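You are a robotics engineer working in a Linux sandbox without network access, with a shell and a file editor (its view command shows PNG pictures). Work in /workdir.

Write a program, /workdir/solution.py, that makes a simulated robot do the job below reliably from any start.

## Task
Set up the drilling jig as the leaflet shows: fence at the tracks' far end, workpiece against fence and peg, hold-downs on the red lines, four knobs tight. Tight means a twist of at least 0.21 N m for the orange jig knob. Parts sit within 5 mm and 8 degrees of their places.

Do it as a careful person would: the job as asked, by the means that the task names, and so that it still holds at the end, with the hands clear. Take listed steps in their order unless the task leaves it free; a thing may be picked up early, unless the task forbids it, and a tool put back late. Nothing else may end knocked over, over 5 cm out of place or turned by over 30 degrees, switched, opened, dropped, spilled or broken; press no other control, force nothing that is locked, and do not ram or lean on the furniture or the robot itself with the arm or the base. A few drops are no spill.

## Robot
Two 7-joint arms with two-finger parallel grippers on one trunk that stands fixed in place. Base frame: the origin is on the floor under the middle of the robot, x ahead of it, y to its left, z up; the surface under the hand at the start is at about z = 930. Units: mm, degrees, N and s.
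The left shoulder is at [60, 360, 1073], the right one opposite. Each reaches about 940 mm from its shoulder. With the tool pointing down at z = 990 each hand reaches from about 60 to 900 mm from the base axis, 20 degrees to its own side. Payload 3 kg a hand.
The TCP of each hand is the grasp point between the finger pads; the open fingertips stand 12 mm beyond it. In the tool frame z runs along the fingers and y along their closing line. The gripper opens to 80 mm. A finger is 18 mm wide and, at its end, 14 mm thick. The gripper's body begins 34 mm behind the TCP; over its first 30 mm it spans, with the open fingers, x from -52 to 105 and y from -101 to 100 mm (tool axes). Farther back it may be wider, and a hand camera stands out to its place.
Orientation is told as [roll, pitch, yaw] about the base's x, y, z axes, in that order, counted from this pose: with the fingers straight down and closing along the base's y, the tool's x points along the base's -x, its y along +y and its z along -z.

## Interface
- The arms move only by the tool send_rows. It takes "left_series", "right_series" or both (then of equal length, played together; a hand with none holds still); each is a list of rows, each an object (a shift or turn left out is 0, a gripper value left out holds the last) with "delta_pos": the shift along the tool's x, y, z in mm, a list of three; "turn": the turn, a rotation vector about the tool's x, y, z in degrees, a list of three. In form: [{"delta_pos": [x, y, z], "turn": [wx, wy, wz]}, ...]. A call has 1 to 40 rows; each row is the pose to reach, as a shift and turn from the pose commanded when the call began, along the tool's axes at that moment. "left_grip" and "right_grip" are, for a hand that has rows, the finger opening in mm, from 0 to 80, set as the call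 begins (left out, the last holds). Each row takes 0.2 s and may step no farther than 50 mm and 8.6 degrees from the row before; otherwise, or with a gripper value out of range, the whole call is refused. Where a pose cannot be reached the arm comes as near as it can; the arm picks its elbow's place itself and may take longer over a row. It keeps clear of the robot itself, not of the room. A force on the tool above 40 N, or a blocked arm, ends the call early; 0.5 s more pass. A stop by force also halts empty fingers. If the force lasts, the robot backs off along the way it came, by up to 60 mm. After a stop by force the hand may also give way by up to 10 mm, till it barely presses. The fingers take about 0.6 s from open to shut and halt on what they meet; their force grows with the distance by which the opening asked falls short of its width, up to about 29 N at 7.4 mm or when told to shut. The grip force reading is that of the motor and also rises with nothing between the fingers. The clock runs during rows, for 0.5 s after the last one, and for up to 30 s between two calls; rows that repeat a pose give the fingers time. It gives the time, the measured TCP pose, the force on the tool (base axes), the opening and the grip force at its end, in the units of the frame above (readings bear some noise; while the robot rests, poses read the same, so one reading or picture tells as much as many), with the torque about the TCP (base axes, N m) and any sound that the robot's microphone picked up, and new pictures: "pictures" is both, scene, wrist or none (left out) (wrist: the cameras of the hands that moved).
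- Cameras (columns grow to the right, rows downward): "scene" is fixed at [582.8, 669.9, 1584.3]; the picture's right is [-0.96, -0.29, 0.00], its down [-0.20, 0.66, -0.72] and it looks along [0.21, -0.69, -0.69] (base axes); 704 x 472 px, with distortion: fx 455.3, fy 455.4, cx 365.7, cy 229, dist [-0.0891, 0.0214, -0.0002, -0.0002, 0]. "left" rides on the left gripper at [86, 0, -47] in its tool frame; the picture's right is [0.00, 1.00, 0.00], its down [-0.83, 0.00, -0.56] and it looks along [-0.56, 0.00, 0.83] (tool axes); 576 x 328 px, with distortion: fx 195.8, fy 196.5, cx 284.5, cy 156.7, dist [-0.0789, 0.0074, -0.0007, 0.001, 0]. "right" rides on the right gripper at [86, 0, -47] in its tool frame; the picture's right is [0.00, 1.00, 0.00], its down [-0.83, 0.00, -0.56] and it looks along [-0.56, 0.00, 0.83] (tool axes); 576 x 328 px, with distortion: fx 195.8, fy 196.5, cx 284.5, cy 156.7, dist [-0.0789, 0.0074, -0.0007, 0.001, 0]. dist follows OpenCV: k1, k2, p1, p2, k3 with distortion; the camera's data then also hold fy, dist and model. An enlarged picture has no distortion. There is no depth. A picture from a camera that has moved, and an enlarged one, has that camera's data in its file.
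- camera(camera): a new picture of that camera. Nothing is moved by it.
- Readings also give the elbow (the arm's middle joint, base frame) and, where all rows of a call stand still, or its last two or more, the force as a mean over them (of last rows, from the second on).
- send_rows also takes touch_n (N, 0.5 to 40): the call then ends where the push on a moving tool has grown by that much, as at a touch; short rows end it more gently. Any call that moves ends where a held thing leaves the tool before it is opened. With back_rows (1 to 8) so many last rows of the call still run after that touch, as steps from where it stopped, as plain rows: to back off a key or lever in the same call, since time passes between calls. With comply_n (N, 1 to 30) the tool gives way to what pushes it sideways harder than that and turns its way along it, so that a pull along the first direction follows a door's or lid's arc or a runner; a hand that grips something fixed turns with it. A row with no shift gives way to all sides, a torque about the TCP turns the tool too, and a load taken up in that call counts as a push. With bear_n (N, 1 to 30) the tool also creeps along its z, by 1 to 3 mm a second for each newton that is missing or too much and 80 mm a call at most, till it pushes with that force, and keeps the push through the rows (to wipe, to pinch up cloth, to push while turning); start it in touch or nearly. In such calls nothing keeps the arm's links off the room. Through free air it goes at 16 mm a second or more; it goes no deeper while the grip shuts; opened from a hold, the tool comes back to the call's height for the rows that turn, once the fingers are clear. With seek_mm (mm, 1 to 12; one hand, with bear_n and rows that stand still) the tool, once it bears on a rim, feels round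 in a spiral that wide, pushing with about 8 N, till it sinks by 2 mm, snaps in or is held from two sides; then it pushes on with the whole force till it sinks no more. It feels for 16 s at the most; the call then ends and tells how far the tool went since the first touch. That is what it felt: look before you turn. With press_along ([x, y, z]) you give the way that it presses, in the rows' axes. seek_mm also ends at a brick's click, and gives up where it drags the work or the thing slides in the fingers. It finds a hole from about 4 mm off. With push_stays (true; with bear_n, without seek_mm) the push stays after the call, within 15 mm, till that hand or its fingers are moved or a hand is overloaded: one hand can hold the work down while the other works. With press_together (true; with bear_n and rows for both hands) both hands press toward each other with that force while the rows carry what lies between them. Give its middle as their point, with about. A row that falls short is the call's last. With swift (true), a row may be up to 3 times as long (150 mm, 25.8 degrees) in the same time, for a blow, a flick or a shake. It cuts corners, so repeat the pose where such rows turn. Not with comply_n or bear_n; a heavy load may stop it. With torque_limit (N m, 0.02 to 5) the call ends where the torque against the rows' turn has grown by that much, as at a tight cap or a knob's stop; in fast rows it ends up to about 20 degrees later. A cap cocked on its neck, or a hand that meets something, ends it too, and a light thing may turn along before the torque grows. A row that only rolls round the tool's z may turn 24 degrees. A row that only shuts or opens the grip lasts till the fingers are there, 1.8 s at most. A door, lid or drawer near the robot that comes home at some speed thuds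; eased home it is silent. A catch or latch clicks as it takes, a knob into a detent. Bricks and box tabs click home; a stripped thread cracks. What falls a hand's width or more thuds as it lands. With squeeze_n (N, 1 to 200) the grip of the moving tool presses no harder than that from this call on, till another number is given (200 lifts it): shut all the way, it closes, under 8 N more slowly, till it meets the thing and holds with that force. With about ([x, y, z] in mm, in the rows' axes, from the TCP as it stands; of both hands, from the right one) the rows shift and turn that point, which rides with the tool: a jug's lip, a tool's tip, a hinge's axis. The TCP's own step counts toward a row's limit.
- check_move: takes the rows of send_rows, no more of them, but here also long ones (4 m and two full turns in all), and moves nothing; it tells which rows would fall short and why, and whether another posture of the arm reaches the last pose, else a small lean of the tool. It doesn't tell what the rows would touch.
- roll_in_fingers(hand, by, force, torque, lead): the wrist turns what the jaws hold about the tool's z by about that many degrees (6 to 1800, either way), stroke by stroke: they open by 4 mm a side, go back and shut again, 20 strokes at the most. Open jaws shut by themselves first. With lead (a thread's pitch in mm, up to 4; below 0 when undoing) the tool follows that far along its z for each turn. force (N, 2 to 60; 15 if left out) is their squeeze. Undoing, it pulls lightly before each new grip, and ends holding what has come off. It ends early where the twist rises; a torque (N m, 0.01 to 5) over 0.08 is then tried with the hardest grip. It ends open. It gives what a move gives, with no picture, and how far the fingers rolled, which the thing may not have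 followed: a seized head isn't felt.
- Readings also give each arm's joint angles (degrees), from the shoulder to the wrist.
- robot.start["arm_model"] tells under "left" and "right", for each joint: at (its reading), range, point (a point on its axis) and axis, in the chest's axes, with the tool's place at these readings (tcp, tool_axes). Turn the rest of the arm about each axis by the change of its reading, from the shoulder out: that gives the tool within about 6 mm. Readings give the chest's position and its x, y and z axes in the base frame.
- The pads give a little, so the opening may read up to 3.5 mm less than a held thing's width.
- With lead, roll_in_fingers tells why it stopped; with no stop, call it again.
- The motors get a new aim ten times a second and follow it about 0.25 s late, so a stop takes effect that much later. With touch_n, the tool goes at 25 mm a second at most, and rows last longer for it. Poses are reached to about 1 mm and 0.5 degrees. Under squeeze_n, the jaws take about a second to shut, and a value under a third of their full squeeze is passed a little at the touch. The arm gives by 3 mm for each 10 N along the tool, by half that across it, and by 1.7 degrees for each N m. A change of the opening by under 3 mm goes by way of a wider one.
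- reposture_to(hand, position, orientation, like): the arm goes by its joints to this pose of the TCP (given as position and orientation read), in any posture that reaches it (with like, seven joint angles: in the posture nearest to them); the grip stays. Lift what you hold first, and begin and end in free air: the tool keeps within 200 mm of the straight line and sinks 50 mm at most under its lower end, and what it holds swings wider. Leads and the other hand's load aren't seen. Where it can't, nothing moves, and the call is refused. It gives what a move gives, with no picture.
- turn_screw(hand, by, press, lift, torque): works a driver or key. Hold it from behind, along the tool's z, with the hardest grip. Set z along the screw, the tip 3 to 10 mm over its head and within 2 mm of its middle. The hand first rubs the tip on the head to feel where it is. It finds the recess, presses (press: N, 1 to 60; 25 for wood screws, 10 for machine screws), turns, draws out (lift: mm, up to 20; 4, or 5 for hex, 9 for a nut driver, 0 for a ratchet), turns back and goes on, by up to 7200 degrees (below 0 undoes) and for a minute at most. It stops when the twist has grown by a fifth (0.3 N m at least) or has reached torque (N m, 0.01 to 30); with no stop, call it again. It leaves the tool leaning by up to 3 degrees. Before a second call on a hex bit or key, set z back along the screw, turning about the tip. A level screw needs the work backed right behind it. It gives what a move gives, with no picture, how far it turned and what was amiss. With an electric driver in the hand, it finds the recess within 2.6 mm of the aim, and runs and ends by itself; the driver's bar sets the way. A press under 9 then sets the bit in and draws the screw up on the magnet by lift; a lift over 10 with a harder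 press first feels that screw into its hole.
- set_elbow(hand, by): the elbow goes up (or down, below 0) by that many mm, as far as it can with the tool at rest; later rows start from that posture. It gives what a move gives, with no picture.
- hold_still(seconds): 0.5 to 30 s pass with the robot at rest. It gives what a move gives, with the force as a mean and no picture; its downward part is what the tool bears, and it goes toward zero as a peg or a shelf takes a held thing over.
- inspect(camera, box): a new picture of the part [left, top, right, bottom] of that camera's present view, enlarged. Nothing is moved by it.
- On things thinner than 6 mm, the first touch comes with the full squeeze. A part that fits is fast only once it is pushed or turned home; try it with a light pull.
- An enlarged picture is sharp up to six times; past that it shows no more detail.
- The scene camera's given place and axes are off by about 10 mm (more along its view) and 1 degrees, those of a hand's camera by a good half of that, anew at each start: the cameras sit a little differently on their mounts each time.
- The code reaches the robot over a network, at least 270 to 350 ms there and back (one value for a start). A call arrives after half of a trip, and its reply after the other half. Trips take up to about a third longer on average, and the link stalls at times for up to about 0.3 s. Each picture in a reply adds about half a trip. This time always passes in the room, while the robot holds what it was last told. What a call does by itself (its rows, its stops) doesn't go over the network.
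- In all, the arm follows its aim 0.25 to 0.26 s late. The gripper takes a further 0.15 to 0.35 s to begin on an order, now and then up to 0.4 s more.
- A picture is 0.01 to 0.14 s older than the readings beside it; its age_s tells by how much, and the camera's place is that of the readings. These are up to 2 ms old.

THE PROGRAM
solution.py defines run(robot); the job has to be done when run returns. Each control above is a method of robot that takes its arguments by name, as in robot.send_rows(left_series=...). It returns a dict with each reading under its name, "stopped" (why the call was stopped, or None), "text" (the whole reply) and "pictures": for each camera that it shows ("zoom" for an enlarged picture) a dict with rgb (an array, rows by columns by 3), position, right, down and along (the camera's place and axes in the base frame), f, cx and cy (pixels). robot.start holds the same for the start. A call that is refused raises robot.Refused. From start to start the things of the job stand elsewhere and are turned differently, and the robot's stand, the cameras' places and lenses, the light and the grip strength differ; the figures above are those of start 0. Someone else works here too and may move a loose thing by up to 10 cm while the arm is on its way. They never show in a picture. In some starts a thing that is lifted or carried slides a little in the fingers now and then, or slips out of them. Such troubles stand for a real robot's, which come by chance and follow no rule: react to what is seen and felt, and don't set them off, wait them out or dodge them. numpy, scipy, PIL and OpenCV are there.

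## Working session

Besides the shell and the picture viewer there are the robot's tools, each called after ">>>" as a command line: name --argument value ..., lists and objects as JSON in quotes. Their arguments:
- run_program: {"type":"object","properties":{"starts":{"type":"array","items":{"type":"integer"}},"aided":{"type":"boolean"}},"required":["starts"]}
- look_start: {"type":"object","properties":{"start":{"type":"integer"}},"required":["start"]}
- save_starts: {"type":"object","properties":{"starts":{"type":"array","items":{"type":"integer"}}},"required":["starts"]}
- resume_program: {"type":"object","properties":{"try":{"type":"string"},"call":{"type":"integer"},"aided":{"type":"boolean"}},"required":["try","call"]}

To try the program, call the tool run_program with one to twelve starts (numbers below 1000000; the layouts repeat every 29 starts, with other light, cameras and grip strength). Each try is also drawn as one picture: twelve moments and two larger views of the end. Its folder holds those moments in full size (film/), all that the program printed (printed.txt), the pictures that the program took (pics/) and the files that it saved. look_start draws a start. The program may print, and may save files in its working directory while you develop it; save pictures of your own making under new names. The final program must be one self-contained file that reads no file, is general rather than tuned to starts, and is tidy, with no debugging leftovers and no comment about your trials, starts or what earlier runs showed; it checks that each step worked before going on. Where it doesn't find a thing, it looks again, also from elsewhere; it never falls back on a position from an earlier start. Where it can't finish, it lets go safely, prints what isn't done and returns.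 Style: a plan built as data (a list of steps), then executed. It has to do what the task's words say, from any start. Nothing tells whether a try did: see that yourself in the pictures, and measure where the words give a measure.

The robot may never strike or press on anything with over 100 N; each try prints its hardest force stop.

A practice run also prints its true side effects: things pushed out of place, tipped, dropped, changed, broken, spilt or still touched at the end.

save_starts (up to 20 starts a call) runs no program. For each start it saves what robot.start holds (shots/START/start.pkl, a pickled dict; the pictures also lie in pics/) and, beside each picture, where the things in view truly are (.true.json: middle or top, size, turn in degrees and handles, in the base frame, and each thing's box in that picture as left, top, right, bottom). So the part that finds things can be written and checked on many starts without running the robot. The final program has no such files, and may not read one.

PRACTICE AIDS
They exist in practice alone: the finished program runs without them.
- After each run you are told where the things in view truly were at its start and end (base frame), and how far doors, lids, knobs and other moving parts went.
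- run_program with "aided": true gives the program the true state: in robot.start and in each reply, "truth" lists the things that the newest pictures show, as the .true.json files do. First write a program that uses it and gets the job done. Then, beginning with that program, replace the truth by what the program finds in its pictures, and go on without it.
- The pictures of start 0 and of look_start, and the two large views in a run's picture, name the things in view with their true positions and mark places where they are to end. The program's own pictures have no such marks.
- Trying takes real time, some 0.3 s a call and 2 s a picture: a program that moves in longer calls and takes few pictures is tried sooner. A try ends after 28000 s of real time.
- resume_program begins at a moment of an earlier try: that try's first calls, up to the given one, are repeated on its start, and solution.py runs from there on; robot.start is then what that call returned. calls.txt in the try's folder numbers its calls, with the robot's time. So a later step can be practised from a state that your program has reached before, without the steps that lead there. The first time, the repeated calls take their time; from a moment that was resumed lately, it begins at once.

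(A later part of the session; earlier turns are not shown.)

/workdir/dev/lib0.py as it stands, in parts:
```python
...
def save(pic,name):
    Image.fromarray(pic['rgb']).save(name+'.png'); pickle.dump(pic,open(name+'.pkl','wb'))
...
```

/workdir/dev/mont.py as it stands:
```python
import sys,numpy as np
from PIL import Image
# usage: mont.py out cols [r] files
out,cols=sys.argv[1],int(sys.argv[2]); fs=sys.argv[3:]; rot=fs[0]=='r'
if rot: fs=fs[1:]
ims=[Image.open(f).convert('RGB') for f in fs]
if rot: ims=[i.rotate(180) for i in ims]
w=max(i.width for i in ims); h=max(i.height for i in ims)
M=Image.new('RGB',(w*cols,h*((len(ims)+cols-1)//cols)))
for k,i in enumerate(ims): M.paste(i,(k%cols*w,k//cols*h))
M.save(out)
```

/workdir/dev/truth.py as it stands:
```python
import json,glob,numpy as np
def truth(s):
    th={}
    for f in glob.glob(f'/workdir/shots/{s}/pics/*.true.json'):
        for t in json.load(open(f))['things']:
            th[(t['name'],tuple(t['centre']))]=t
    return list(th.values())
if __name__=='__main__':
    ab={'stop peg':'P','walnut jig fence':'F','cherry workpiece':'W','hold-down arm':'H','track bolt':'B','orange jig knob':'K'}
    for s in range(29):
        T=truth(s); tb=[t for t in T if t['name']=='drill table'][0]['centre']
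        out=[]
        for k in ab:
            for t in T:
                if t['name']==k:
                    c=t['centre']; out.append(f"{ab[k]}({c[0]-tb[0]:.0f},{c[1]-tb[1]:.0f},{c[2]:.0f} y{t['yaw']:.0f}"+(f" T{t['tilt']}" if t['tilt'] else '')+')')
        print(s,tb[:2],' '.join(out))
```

View /workdir/pics/a.png

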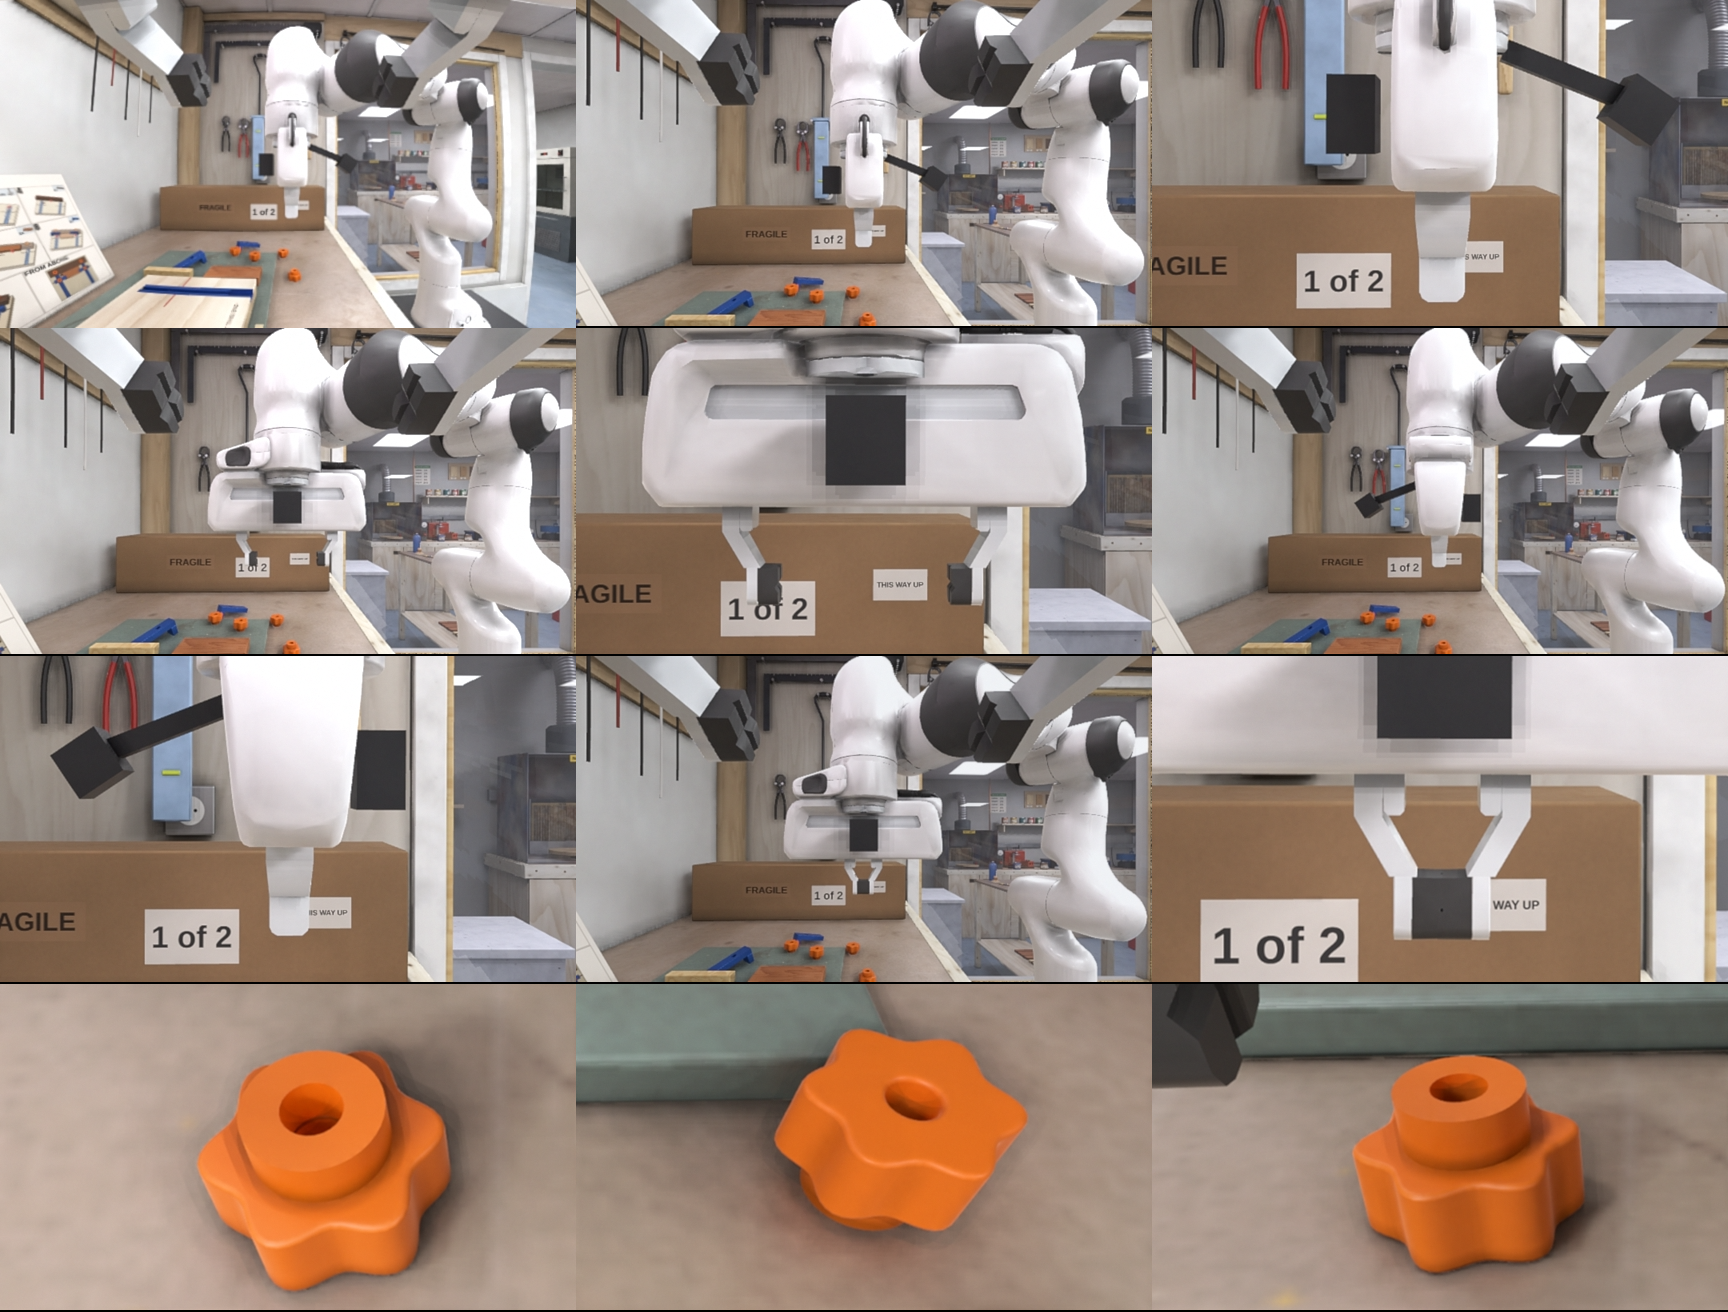

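```bash
cd /workdir && python3 dev/mont.py pics/a.png 3 r runs/005_start0/{f0,f1,front,p0,p1,p2,p3,r0,r1,r2,r3,r4,top,top2,top3}.png
```

```text
(no output)
```

View /workdir/pics/a.png

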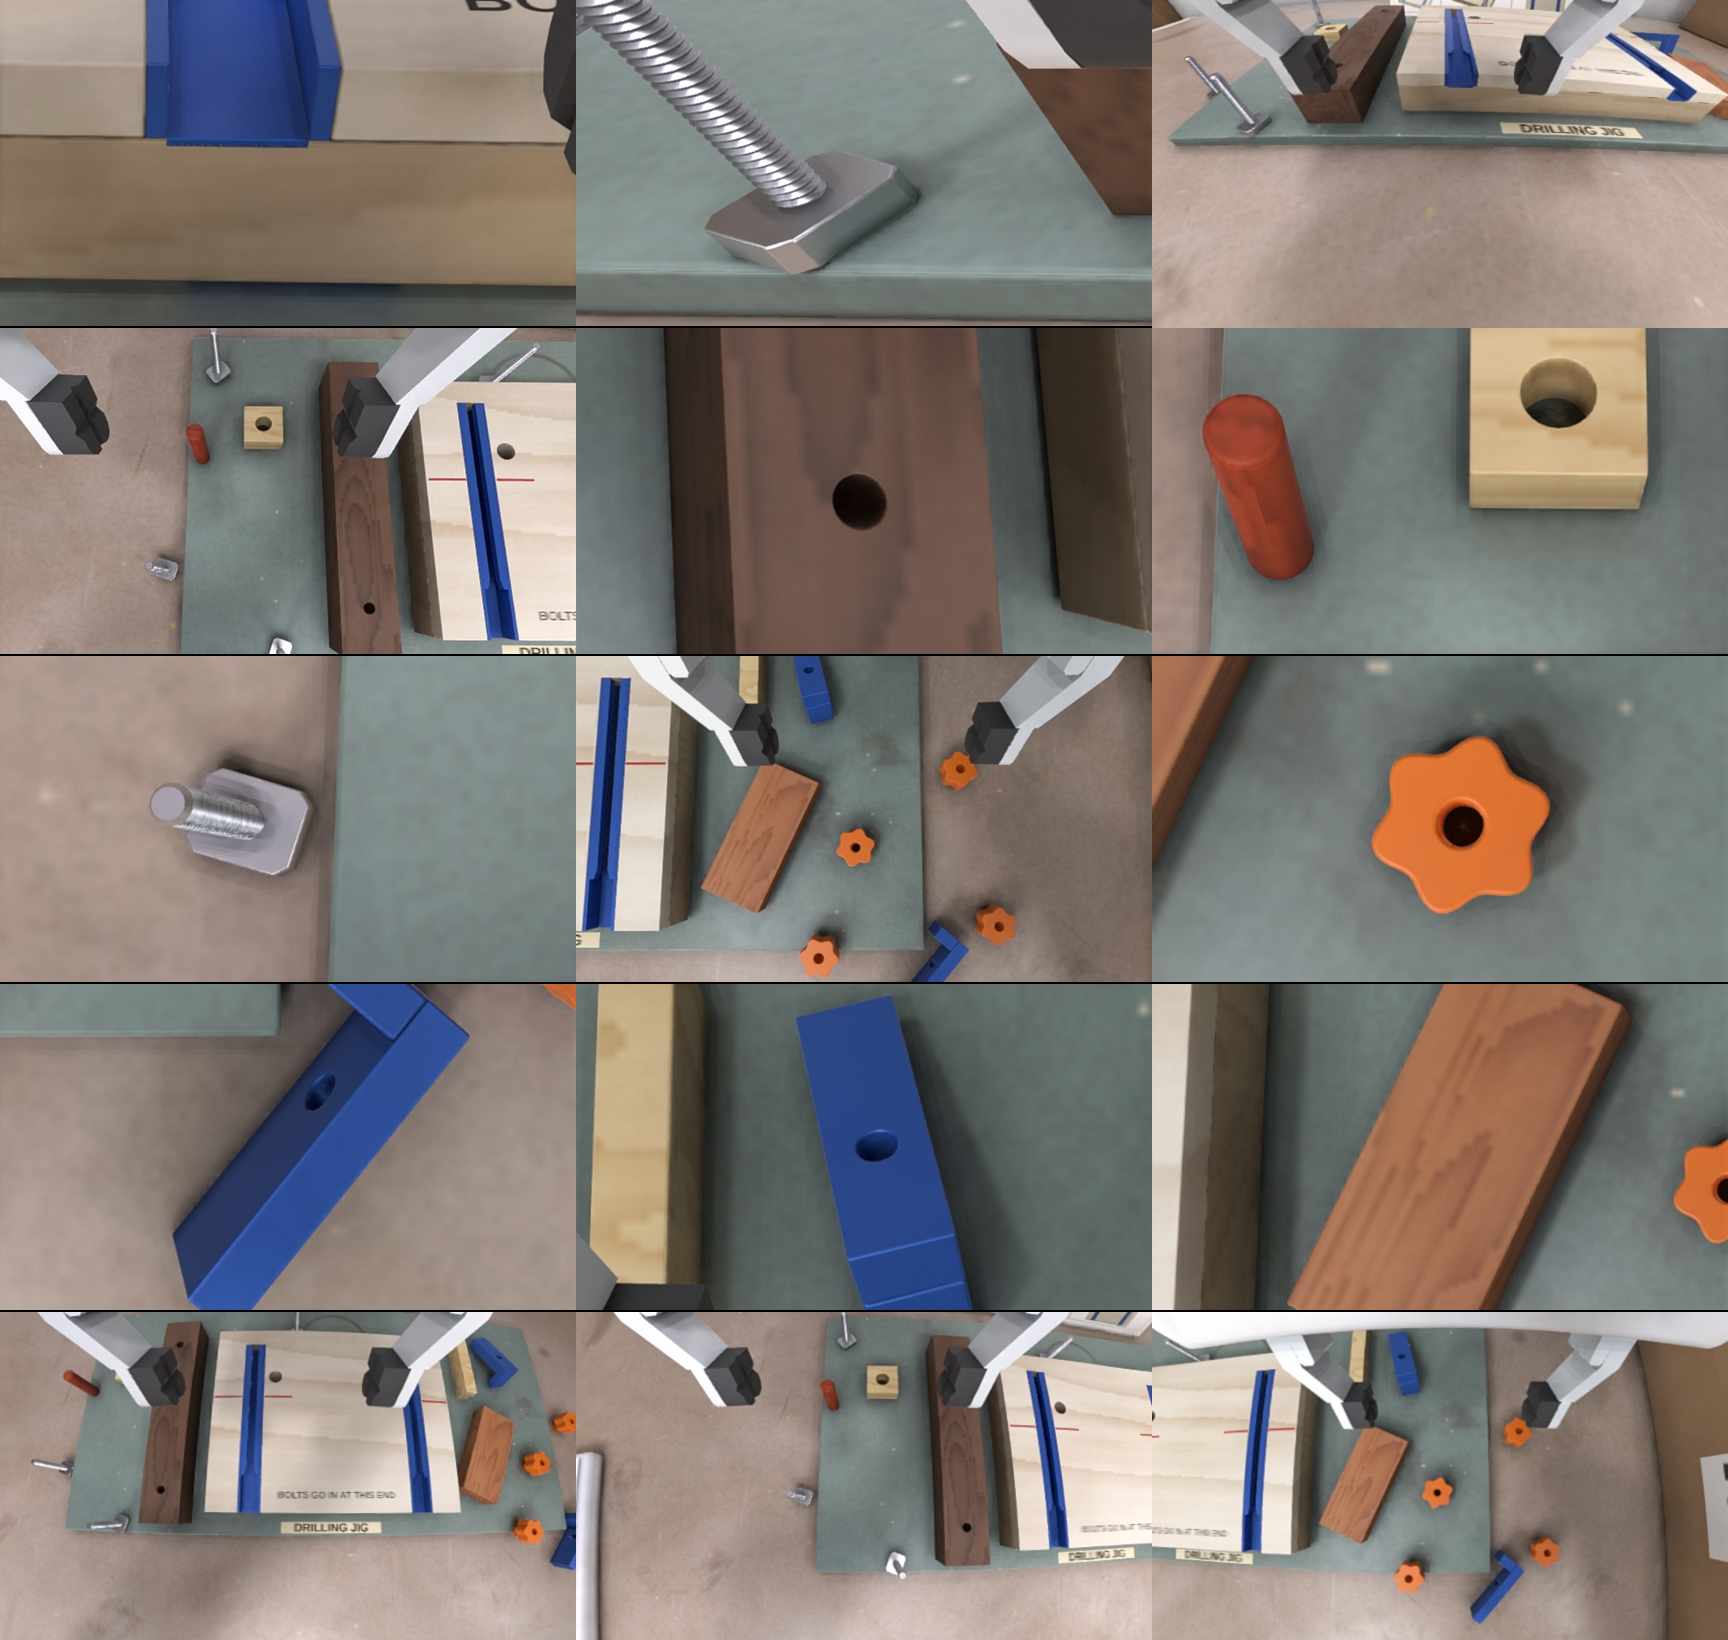

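```bash
cd /workdir && python3 - <<'E'
import pickle,numpy as np,sys
sys.path.insert(0,'dev')
from truth import truth
s=pickle.load(open('shots/0/start.pkl','rb'))
print(s.keys())
for h in ('left','right'):
    m=s['arm_model'][h]
    for k,v in m.items():
        if isinstance(v,list) and isinstance(v[0],dict):
            for j in v: print(h,j)
        else: print(h,k,v)
print(s['pictures']['left'].keys())
for i in range(29):
    s=pickle.load(open(f'shots/{i}/start.pkl','rb')); T=truth(i); tb=np.array([t for t in T if t['name']=='drill table'][0]['centre'])
    o=[(t['name'][:8],(np.array(t['centre'])-tb*[1,1,0]).astype(int).tolist(),t['size'],t['yaw'],t['tilt']) for t in T if t['name'] not in('stop peg','walnut jig fence','cherry workpiece','hold-down arm','track bolt','orange jig knob','drill table','jig parts board')]
    print(i,s['left_position'],s['right_position'],s['left_orientation'],s['chest position'],o if i<6 else [x[1] for x in o])
E
```

```text
dict_keys(['stopped', 'text', 'clock', 'left_position', 'left_orientation', 'left_force', 'left_moment', 'left_finger_gap', 'left_grip_force', 'left_joint angles', 'left_elbow', 'right_position', 'right_orientation', 'right_force', 'right_moment', 'right_finger_gap', 'right_grip_force', 'right_joint angles', 'right_elbow', 'chest position', 'chest axes', 'pictures', 'arm_model'])
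left at [9.94, -18.39, 9.02, 111.81, 2.84, 86.36, 18.32]
left range [[-164.0, 164.0], [-99.0, 99.0], [-164.0, 164.0], [6.0, 174.0], [-164.0, 164.0], [-33.0, 179.0], [-209.0, 119.0]]
left point [[60.0, 360.0, 0.0], [60.0, 360.0, 0.0], [-38.2, 377.2, 299.9], [35.7, 351.1, 325.6], [403.2, 225.1, 383.5], [403.2, 225.1, 383.5], [486.8, 197.4, 276.5]]
left axis [[0.0, 0.0, -1.0], [0.1725, 0.985, 0.0], [0.3107, -0.0544, -0.9489], [0.317, 0.9471, 0.0495], [-0.9474, 0.3137, 0.0634], [0.3144, 0.9493, 0.0], [-0.0001, 0.0001, 1.0]]
left slides [False, False, False, False, False, False, False]
left tcp [486.8, 197.4, 176.5]
left tool_axes [[-1.0, 0.0, -0.0001], [0.0, 1.0, -0.0001], [0.0001, -0.0001, -1.0]]
right at [5.68, -9.26, 4.1, 103.58, 0.66, 85.66, 9.68]
right range [[-164.0, 164.0], [-99.0, 99.0], [-164.0, 164.0], [6.0, 174.0], [-164.0, 164.0], [-33.0, 179.0], [-209.0, 119.0]]
right point [[60.0, -360.0, 0.0], [60.0, -360.0, 0.0], [9.4, -365.0, 311.9], [89.6, -351.1, 325.1], [473.1, -284.8, 378.3], [473.1, -284.8, 378.3], [559.8, -270.0, 271.3]]
right axis [[0.0, 0.0, 1.0], [-0.099, 0.9951, 0.0], [-0.1601, -0.0159, 0.987], [-0.1689, 0.9856, -0.0115], [0.9829, 0.1676, -0.0757], [-0.1681, 0.9858, 0.0001], [-0.0001, 0.0001, -1.0]]
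right slides [False, False, False, False, False, False, False]
right tcp [559.8, -270.0, 171.3]
right tool_axes [[-1.0, 0.0, 0.0001], [0.0, 1.0, 0.0001], [-0.0001, 0.0001, -1.0]]
dict_keys(['position', 'right', 'down', 'along', 'f', 'cx', 'cy', 'fy', 'dist', 'model', 'age_s', 'rgb'])
0 [487.0, 197.4, 1249.6] [559.9, -270.1, 1244.2] [0.0, 0.0, 0.0] [-0.0, -0.1, 1072.9] []
1 [634.3, 109.1, 1192.3] [455.1, -268.5, 1248.6] [0.0, 0.0, 0.0] [0.1, 0.0, 1073.1] []
2 [479.9, 70.7, 1264.0] [534.4, -387.8, 1254.5] [0.0, 0.0, 0.0] [-0.1, 0.0, 1072.9] []
3 [563.6, 215.6, 1260.2] [579.9, -273.3, 1237.0] [0.0, 0.0, 0.0] [0.1, 0.1, 1072.9] [('long car', [30, -720, 1030], [760.0, 180.0, 200.0], -178.0, 0)]
4 [549.2, 254.0, 1267.2] [492.4, -156.2, 1192.6] [0.0, 0.0, 0.0] [0.0, 0.1, 1073.0] []
5 [583.9, 151.3, 1273.8] [508.8, -317.1, 1197.8] [0.0, 0.0, 0.0] [-0.1, 0.2, 1073.1] []
6 [488.6, 195.5, 1265.4] [508.8, -132.2, 1251.0] [0.0, 0.0, 0.0] [0.0, 0.2, 1072.8] []
7 [608.3, 229.4, 1233.2] [556.3, -177.9, 1226.6] [0.0, 0.0, 0.0] [-0.1, -0.1, 1073.1] []
8 [489.9, 237.2, 1243.8] [562.4, -257.9, 1238.7] [0.0, 0.0, 0.0] [-0.1, 0.1, 1073.0] []
9 [532.1, 206.0, 1274.4] [559.9, -275.7, 1199.9] [0.0, 0.0, 0.0] [-0.0, 0.0, 1072.8] []
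10 [583.4, 182.6, 1217.8] [572.1, -346.9, 1260.2] [0.0, 0.0, 0.0] [-0.1, 0.1, 1073.0] [[30, -720, 1030]]
11 [479.2, 198.3, 1267.5] [589.0, -207.7, 1272.4] [0.0, 0.0, 0.0] [0.0, -0.0, 1073.1] []
12 [537.3, 189.3, 1278.3] [495.0, -200.3, 1233.0] [0.0, 0.0, 0.0] [-0.2, -0.1, 1072.9] []
13 [562.3, 254.4, 1219.6] [539.9, -252.5, 1198.2] [0.0, 0.0, 0.0] [-0.1, 0.1, 1072.9] []
14 [565.4, 143.0, 1220.3] [508.6, -331.9, 1265.6] [0.0, 0.0, 0.0] [0.1, -0.0, 1073.0] []
15 [505.3, 212.2, 1276.8] [519.4, -308.1, 1191.1] [0.0, 0.0, 0.0] [0.2, -0.2, 1073.0] []
16 [619.4, 222.4, 1219.8] [639.4, -235.3, 1243.1] [0.0, 0.0, 0.0] [0.1, 0.0, 1073.0] []
17 [636.9, 197.5, 1218.9] [506.8, -182.4, 1220.5] [0.0, 0.0, 0.0] [-0.1, -0.0, 1073.2] []
18 [524.0, 180.6, 1251.5] [630.5, -243.7, 1227.2] [0.0, 0.0, 0.0] [-0.0, 0.1, 1073.0] []
19 [515.7, 228.0, 1196.9] [596.8, -307.4, 1300.4] [0.0, 0.0, -0.1] [-0.0, 0.0, 1072.8] []
20 [488.9, 156.9, 1220.8] [453.1, -261.9, 1283.8] [0.0, 0.0, 0.0] [-0.0, 0.1, 1073.2] []
21 [484.5, 221.3, 1290.6] [483.7, -192.6, 1220.1] [0.0, 0.0, 0.0] [0.0, -0.1, 1073.0] []
22 [541.9, 210.5, 1212.3] [597.3, -286.5, 1278.1] [0.0, 0.0, 0.0] [-0.0, -0.2, 1073.1] []
23 [473.9, 104.1, 1248.4] [495.0, -368.5, 1232.1] [0.0, 0.0, 0.0] [-0.1, 0.0, 1073.0] []
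24 [545.3, 156.9, 1274.0] [610.1, -291.6, 1293.7] [0.0, 0.0, 0.0] [0.1, 0.1, 1073.2] []
25 [623.6, 267.8, 1198.9] [595.7, -245.0, 1199.1] [0.0, 0.0, 0.0] [0.1, -0.0, 1072.8] []
26 [522.0, 196.6, 1199.5] [512.6, -251.6, 1298.9] [0.0, 0.0, 0.0] [-0.1, -0.1, 1072.9] []
27 [472.1, 111.4, 1255.8] [483.8, -294.5, 1239.9] [0.0, 0.0, 0.0] [-0.0, -0.1, 1072.9] []
28 [491.7, 162.1, 1252.6] [633.6, -223.2, 1250.6] [0.0, 0.0, 0.0] [-0.1, 0.1, 1072.9] []
```

```bash
cd /workdir && python3 dev/mont.py pics/a.png 4 r $(for i in 1 2 3 4 5 6 7 8 9 10; do echo shots/$i/pics/000_left.png shots/$i/pics/000_right.png; done) && python3 -c "
from PIL import Image
i=Image.open('/workdir/pics/a.png'); i.resize((i.width*3//4,i.height*3//4),Image.LANCZOS).save('/workdir/pics/a.png')"
```

```text
(no output)
```

View /workdir/pics/a.png

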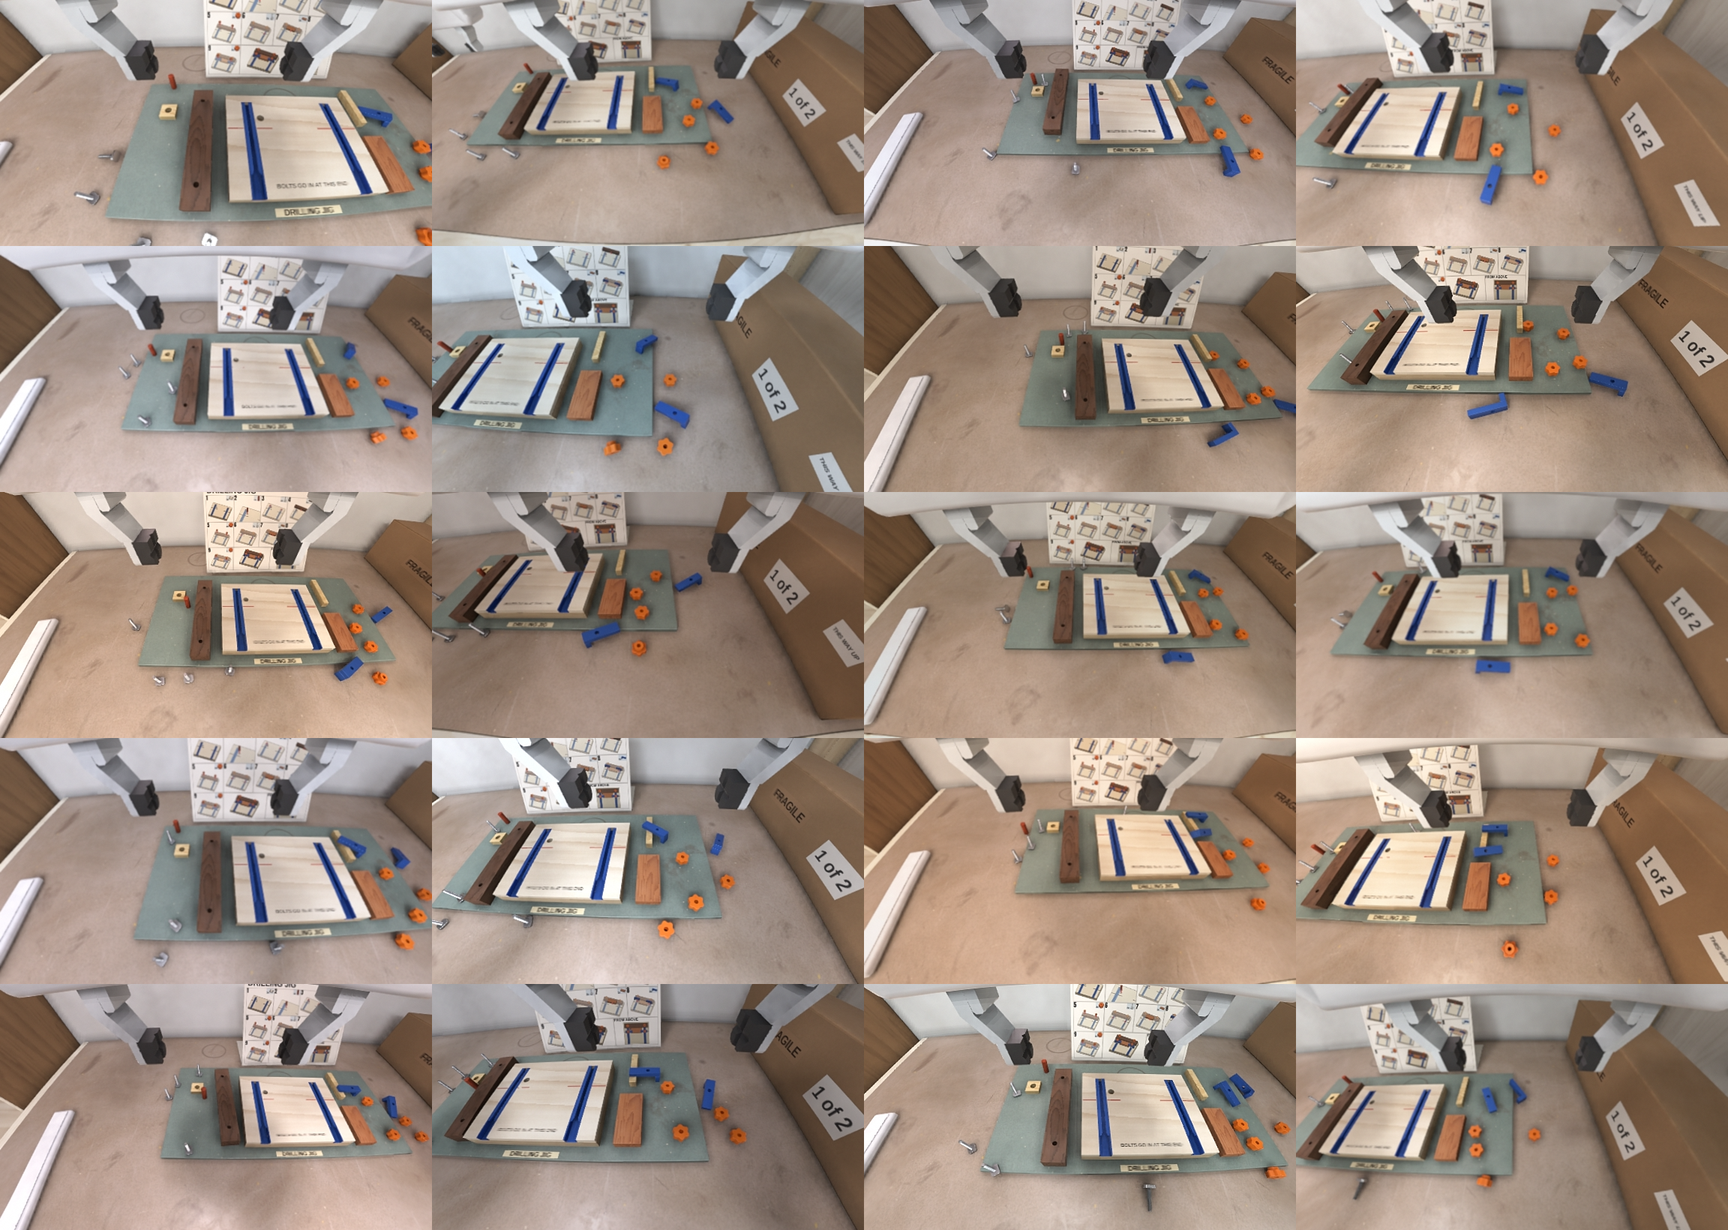

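```bash
mkdir -p /workdir/src && cd /workdir && cat > dev/gather.py <<'E'
import numpy as np, pickle, time
from scipy.spatial.transform import Rotation as Rot
R0=np.diag([-1.,1,-1])
def rv(v): return Rot.from_rotvec(v,degrees=True).as_matrix()
def tool(yaw,lx=0,ly=0): return rv([ly,-lx,0])@rv([0,0,yaw])@R0
M0=np.array([[0,1,0],[-.8267,0,-.5627],[-.5627,0,.8267]]).T
LOG=[]
class H:
    def __init__(s,robot,n):
        s.robot=robot; s.n=n; s.s=1 if n=='left' else -1; s.r=robot.start; s.p=np.array(s.r[n+'_position'],float); s.o=np.zeros(3); s.S=np.array([60,360*s.s,1073.])
    def pull(s,p,o):
        z=tool(*o)[:,2]; p=np.array(p,float)
        for k in range(60):
            a=p-207*z-s.S; h=a@z; r=np.linalg.norm(a-h*z)
            if np.hypot(r-88,h)<708: break
            d=a*[1,1,0]; p-=3*d/np.linalg.norm(d)
        return p
    def go(s,*way):
        P=[]; p0,o0=s.p,s.o
        for p,o in way:
            o=np.array(o,float); p=s.pull(p,o); n=int(max(np.linalg.norm(p-p0)/42,np.linalg.norm(o-o0)/7.8))+1
            for t in np.arange(1,n+1)/n: oo=o0+(o-o0)*t; P.append((s.pull(p0+(p-p0)*t,oo),oo))
            p0,o0=p,o
        while P:
            R=tool(*s.o); Q,P=P[:40],P[40:]
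            s.r=s.robot.send_rows(**{s.n+'_series':[dict(delta_pos=list(R.T@(p-s.p)),turn=list(Rot.from_matrix(R.T@tool(*o)).as_rotvec(degrees=True))) for p,o in Q]})
            s.p,s.o=Q[-1]
            if s.r['stopped']: print('STOP',s.r['text']); raise SystemExit
        print(s.n,s.r['clock'],s.p.round(),s.o,s.r[s.n+'_joint angles'],s.r[s.n+'_elbow'])
    def cam(s):
        R=Rot.from_euler('xyz',s.r[s.n+'_orientation'],degrees=True).as_matrix()@R0; p=np.array(s.r[s.n+'_position']); return p,R
    def snap(s,tag,P=None,size=0):
        p,R=s.cam(); box=[0,0,576,328]
        if P is not None:
            d=(np.array(P)-p-R@[86,0,-47])@R@M0
            if d[2]<20: return
            x=d[:2]/d[2]; q=x@x; u=195.8*x*(1-.0789*q+.0074*q*q)+[284.5,156.7]
            if q>2.6 or not(10<u[0]<566 and 5<u[1]<323): return
            h=np.clip(size*196/d[2]*np.sqrt(1+x[1]**2),55,328); w=h*576/328; u=np.clip(u,[w/2,h/2],[576-w/2,328-h/2]); box=[int(v) for v in(*(u-[w/2,h/2]),*(u+[w/2,h/2]))]
        r=s.robot.inspect(camera=s.n,box=box); pic=r['pictures']['zoom']
        LOG.append(dict(tag=tag,hand=s.n,p=p,R=R,gap=s.r[s.n+'_finger_gap'],box=box,rgb=pic['rgb'],f=pic['f'],cx=pic['cx'],cy=pic['cy'],keys={k:v for k,v in pic.items() if k!='rgb'},q=s.r[s.n+'_joint angles'],elbow=s.r[s.n+'_elbow']))
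def run(robot):
    t0=time.time(); th=robot.start['truth']; th=th['things'] if isinstance(th,dict) else th
    T=np.array([t for t in th if t['name']=='drill table'][0]['centre'])*[1,1,0]
    parts=[t for t in th if t['name'] in('stop peg','walnut jig fence','cherry workpiece','hold-down arm','track bolt','orange jig knob')]
    size={'stop peg':85,'walnut jig fence':330,'cherry workpiece':170,'hold-down arm':120,'track bolt':85,'orange jig knob':70}
    try:
      for n in('left','right'):
        A=H(robot,n); s=A.s
        for tag,p,o in(('C1',(-90,40,1090),(0,0,0)),('C2',(-20,50,1080),(-100,5,-20)),('C3',(20,40,1100),(-185,22,0)),('S2',(60,290,1130),(-180,25,0)),('S1',(-130,290,1130),(-180,25,0))):
            A.go((T+np.array(p)*[1,s,1],np.array(o)*[s,1,s])); A.snap(tag)
            if tag[0]=='C':
                A.snap(tag+'z',T+[30,80*s,978],110); A.snap(tag+'z',T+[-70,100*s,978],110)
            if tag[0]=='S' or tag=='C3':
                for t in parts:
                    c=np.array(t['centre'])-T
                    if (tag[0]=='S' and c[1]*s>-30) or (tag=='C3' and c[0]>120 and abs(c[1])<150 and s>0): A.snap(tag+':'+t['name'],t['centre'],size[t['name']])
        mine=[t for t in parts if (t['centre'][1]-T[1])*s>0 and t['name']!='walnut jig fence']
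        mine.sort(key=lambda t:-(t['tilt']>30)-(t['name']=='hold-down arm')*.5)
        for k,t in enumerate(mine[:3]):
            c=np.array(t['centre']); far=np.hypot(*(c-A.S)[:2])>740
            for yaw in ((-150,-50) if k%2==0 else (-20,-120)):
                o=np.array([yaw*s,20*far,0]); p=c+[0,0,10]-60*tool(*o)[:,2]; p[2]=max(p[2],1030)
                A.go((A.p*[1,1,0]+[0,0,1075],A.o),(p*[1,1,0]+[0,0,1075],o),(p,o)); A.snap('H:'+t['name'],c,size[t['name']]*.85)
        A.go((A.p*[1,1,0]+[0,0,1100],A.o),((400,420*s,1120),(0,0,0)))
    finally:
        pickle.dump(dict(log=LOG,truth=th),open('log.pkl','wb')); print('real',time.time()-t0,len(LOG))
E
cp dev/gather.py solution.py
```

```text
(no output)
```

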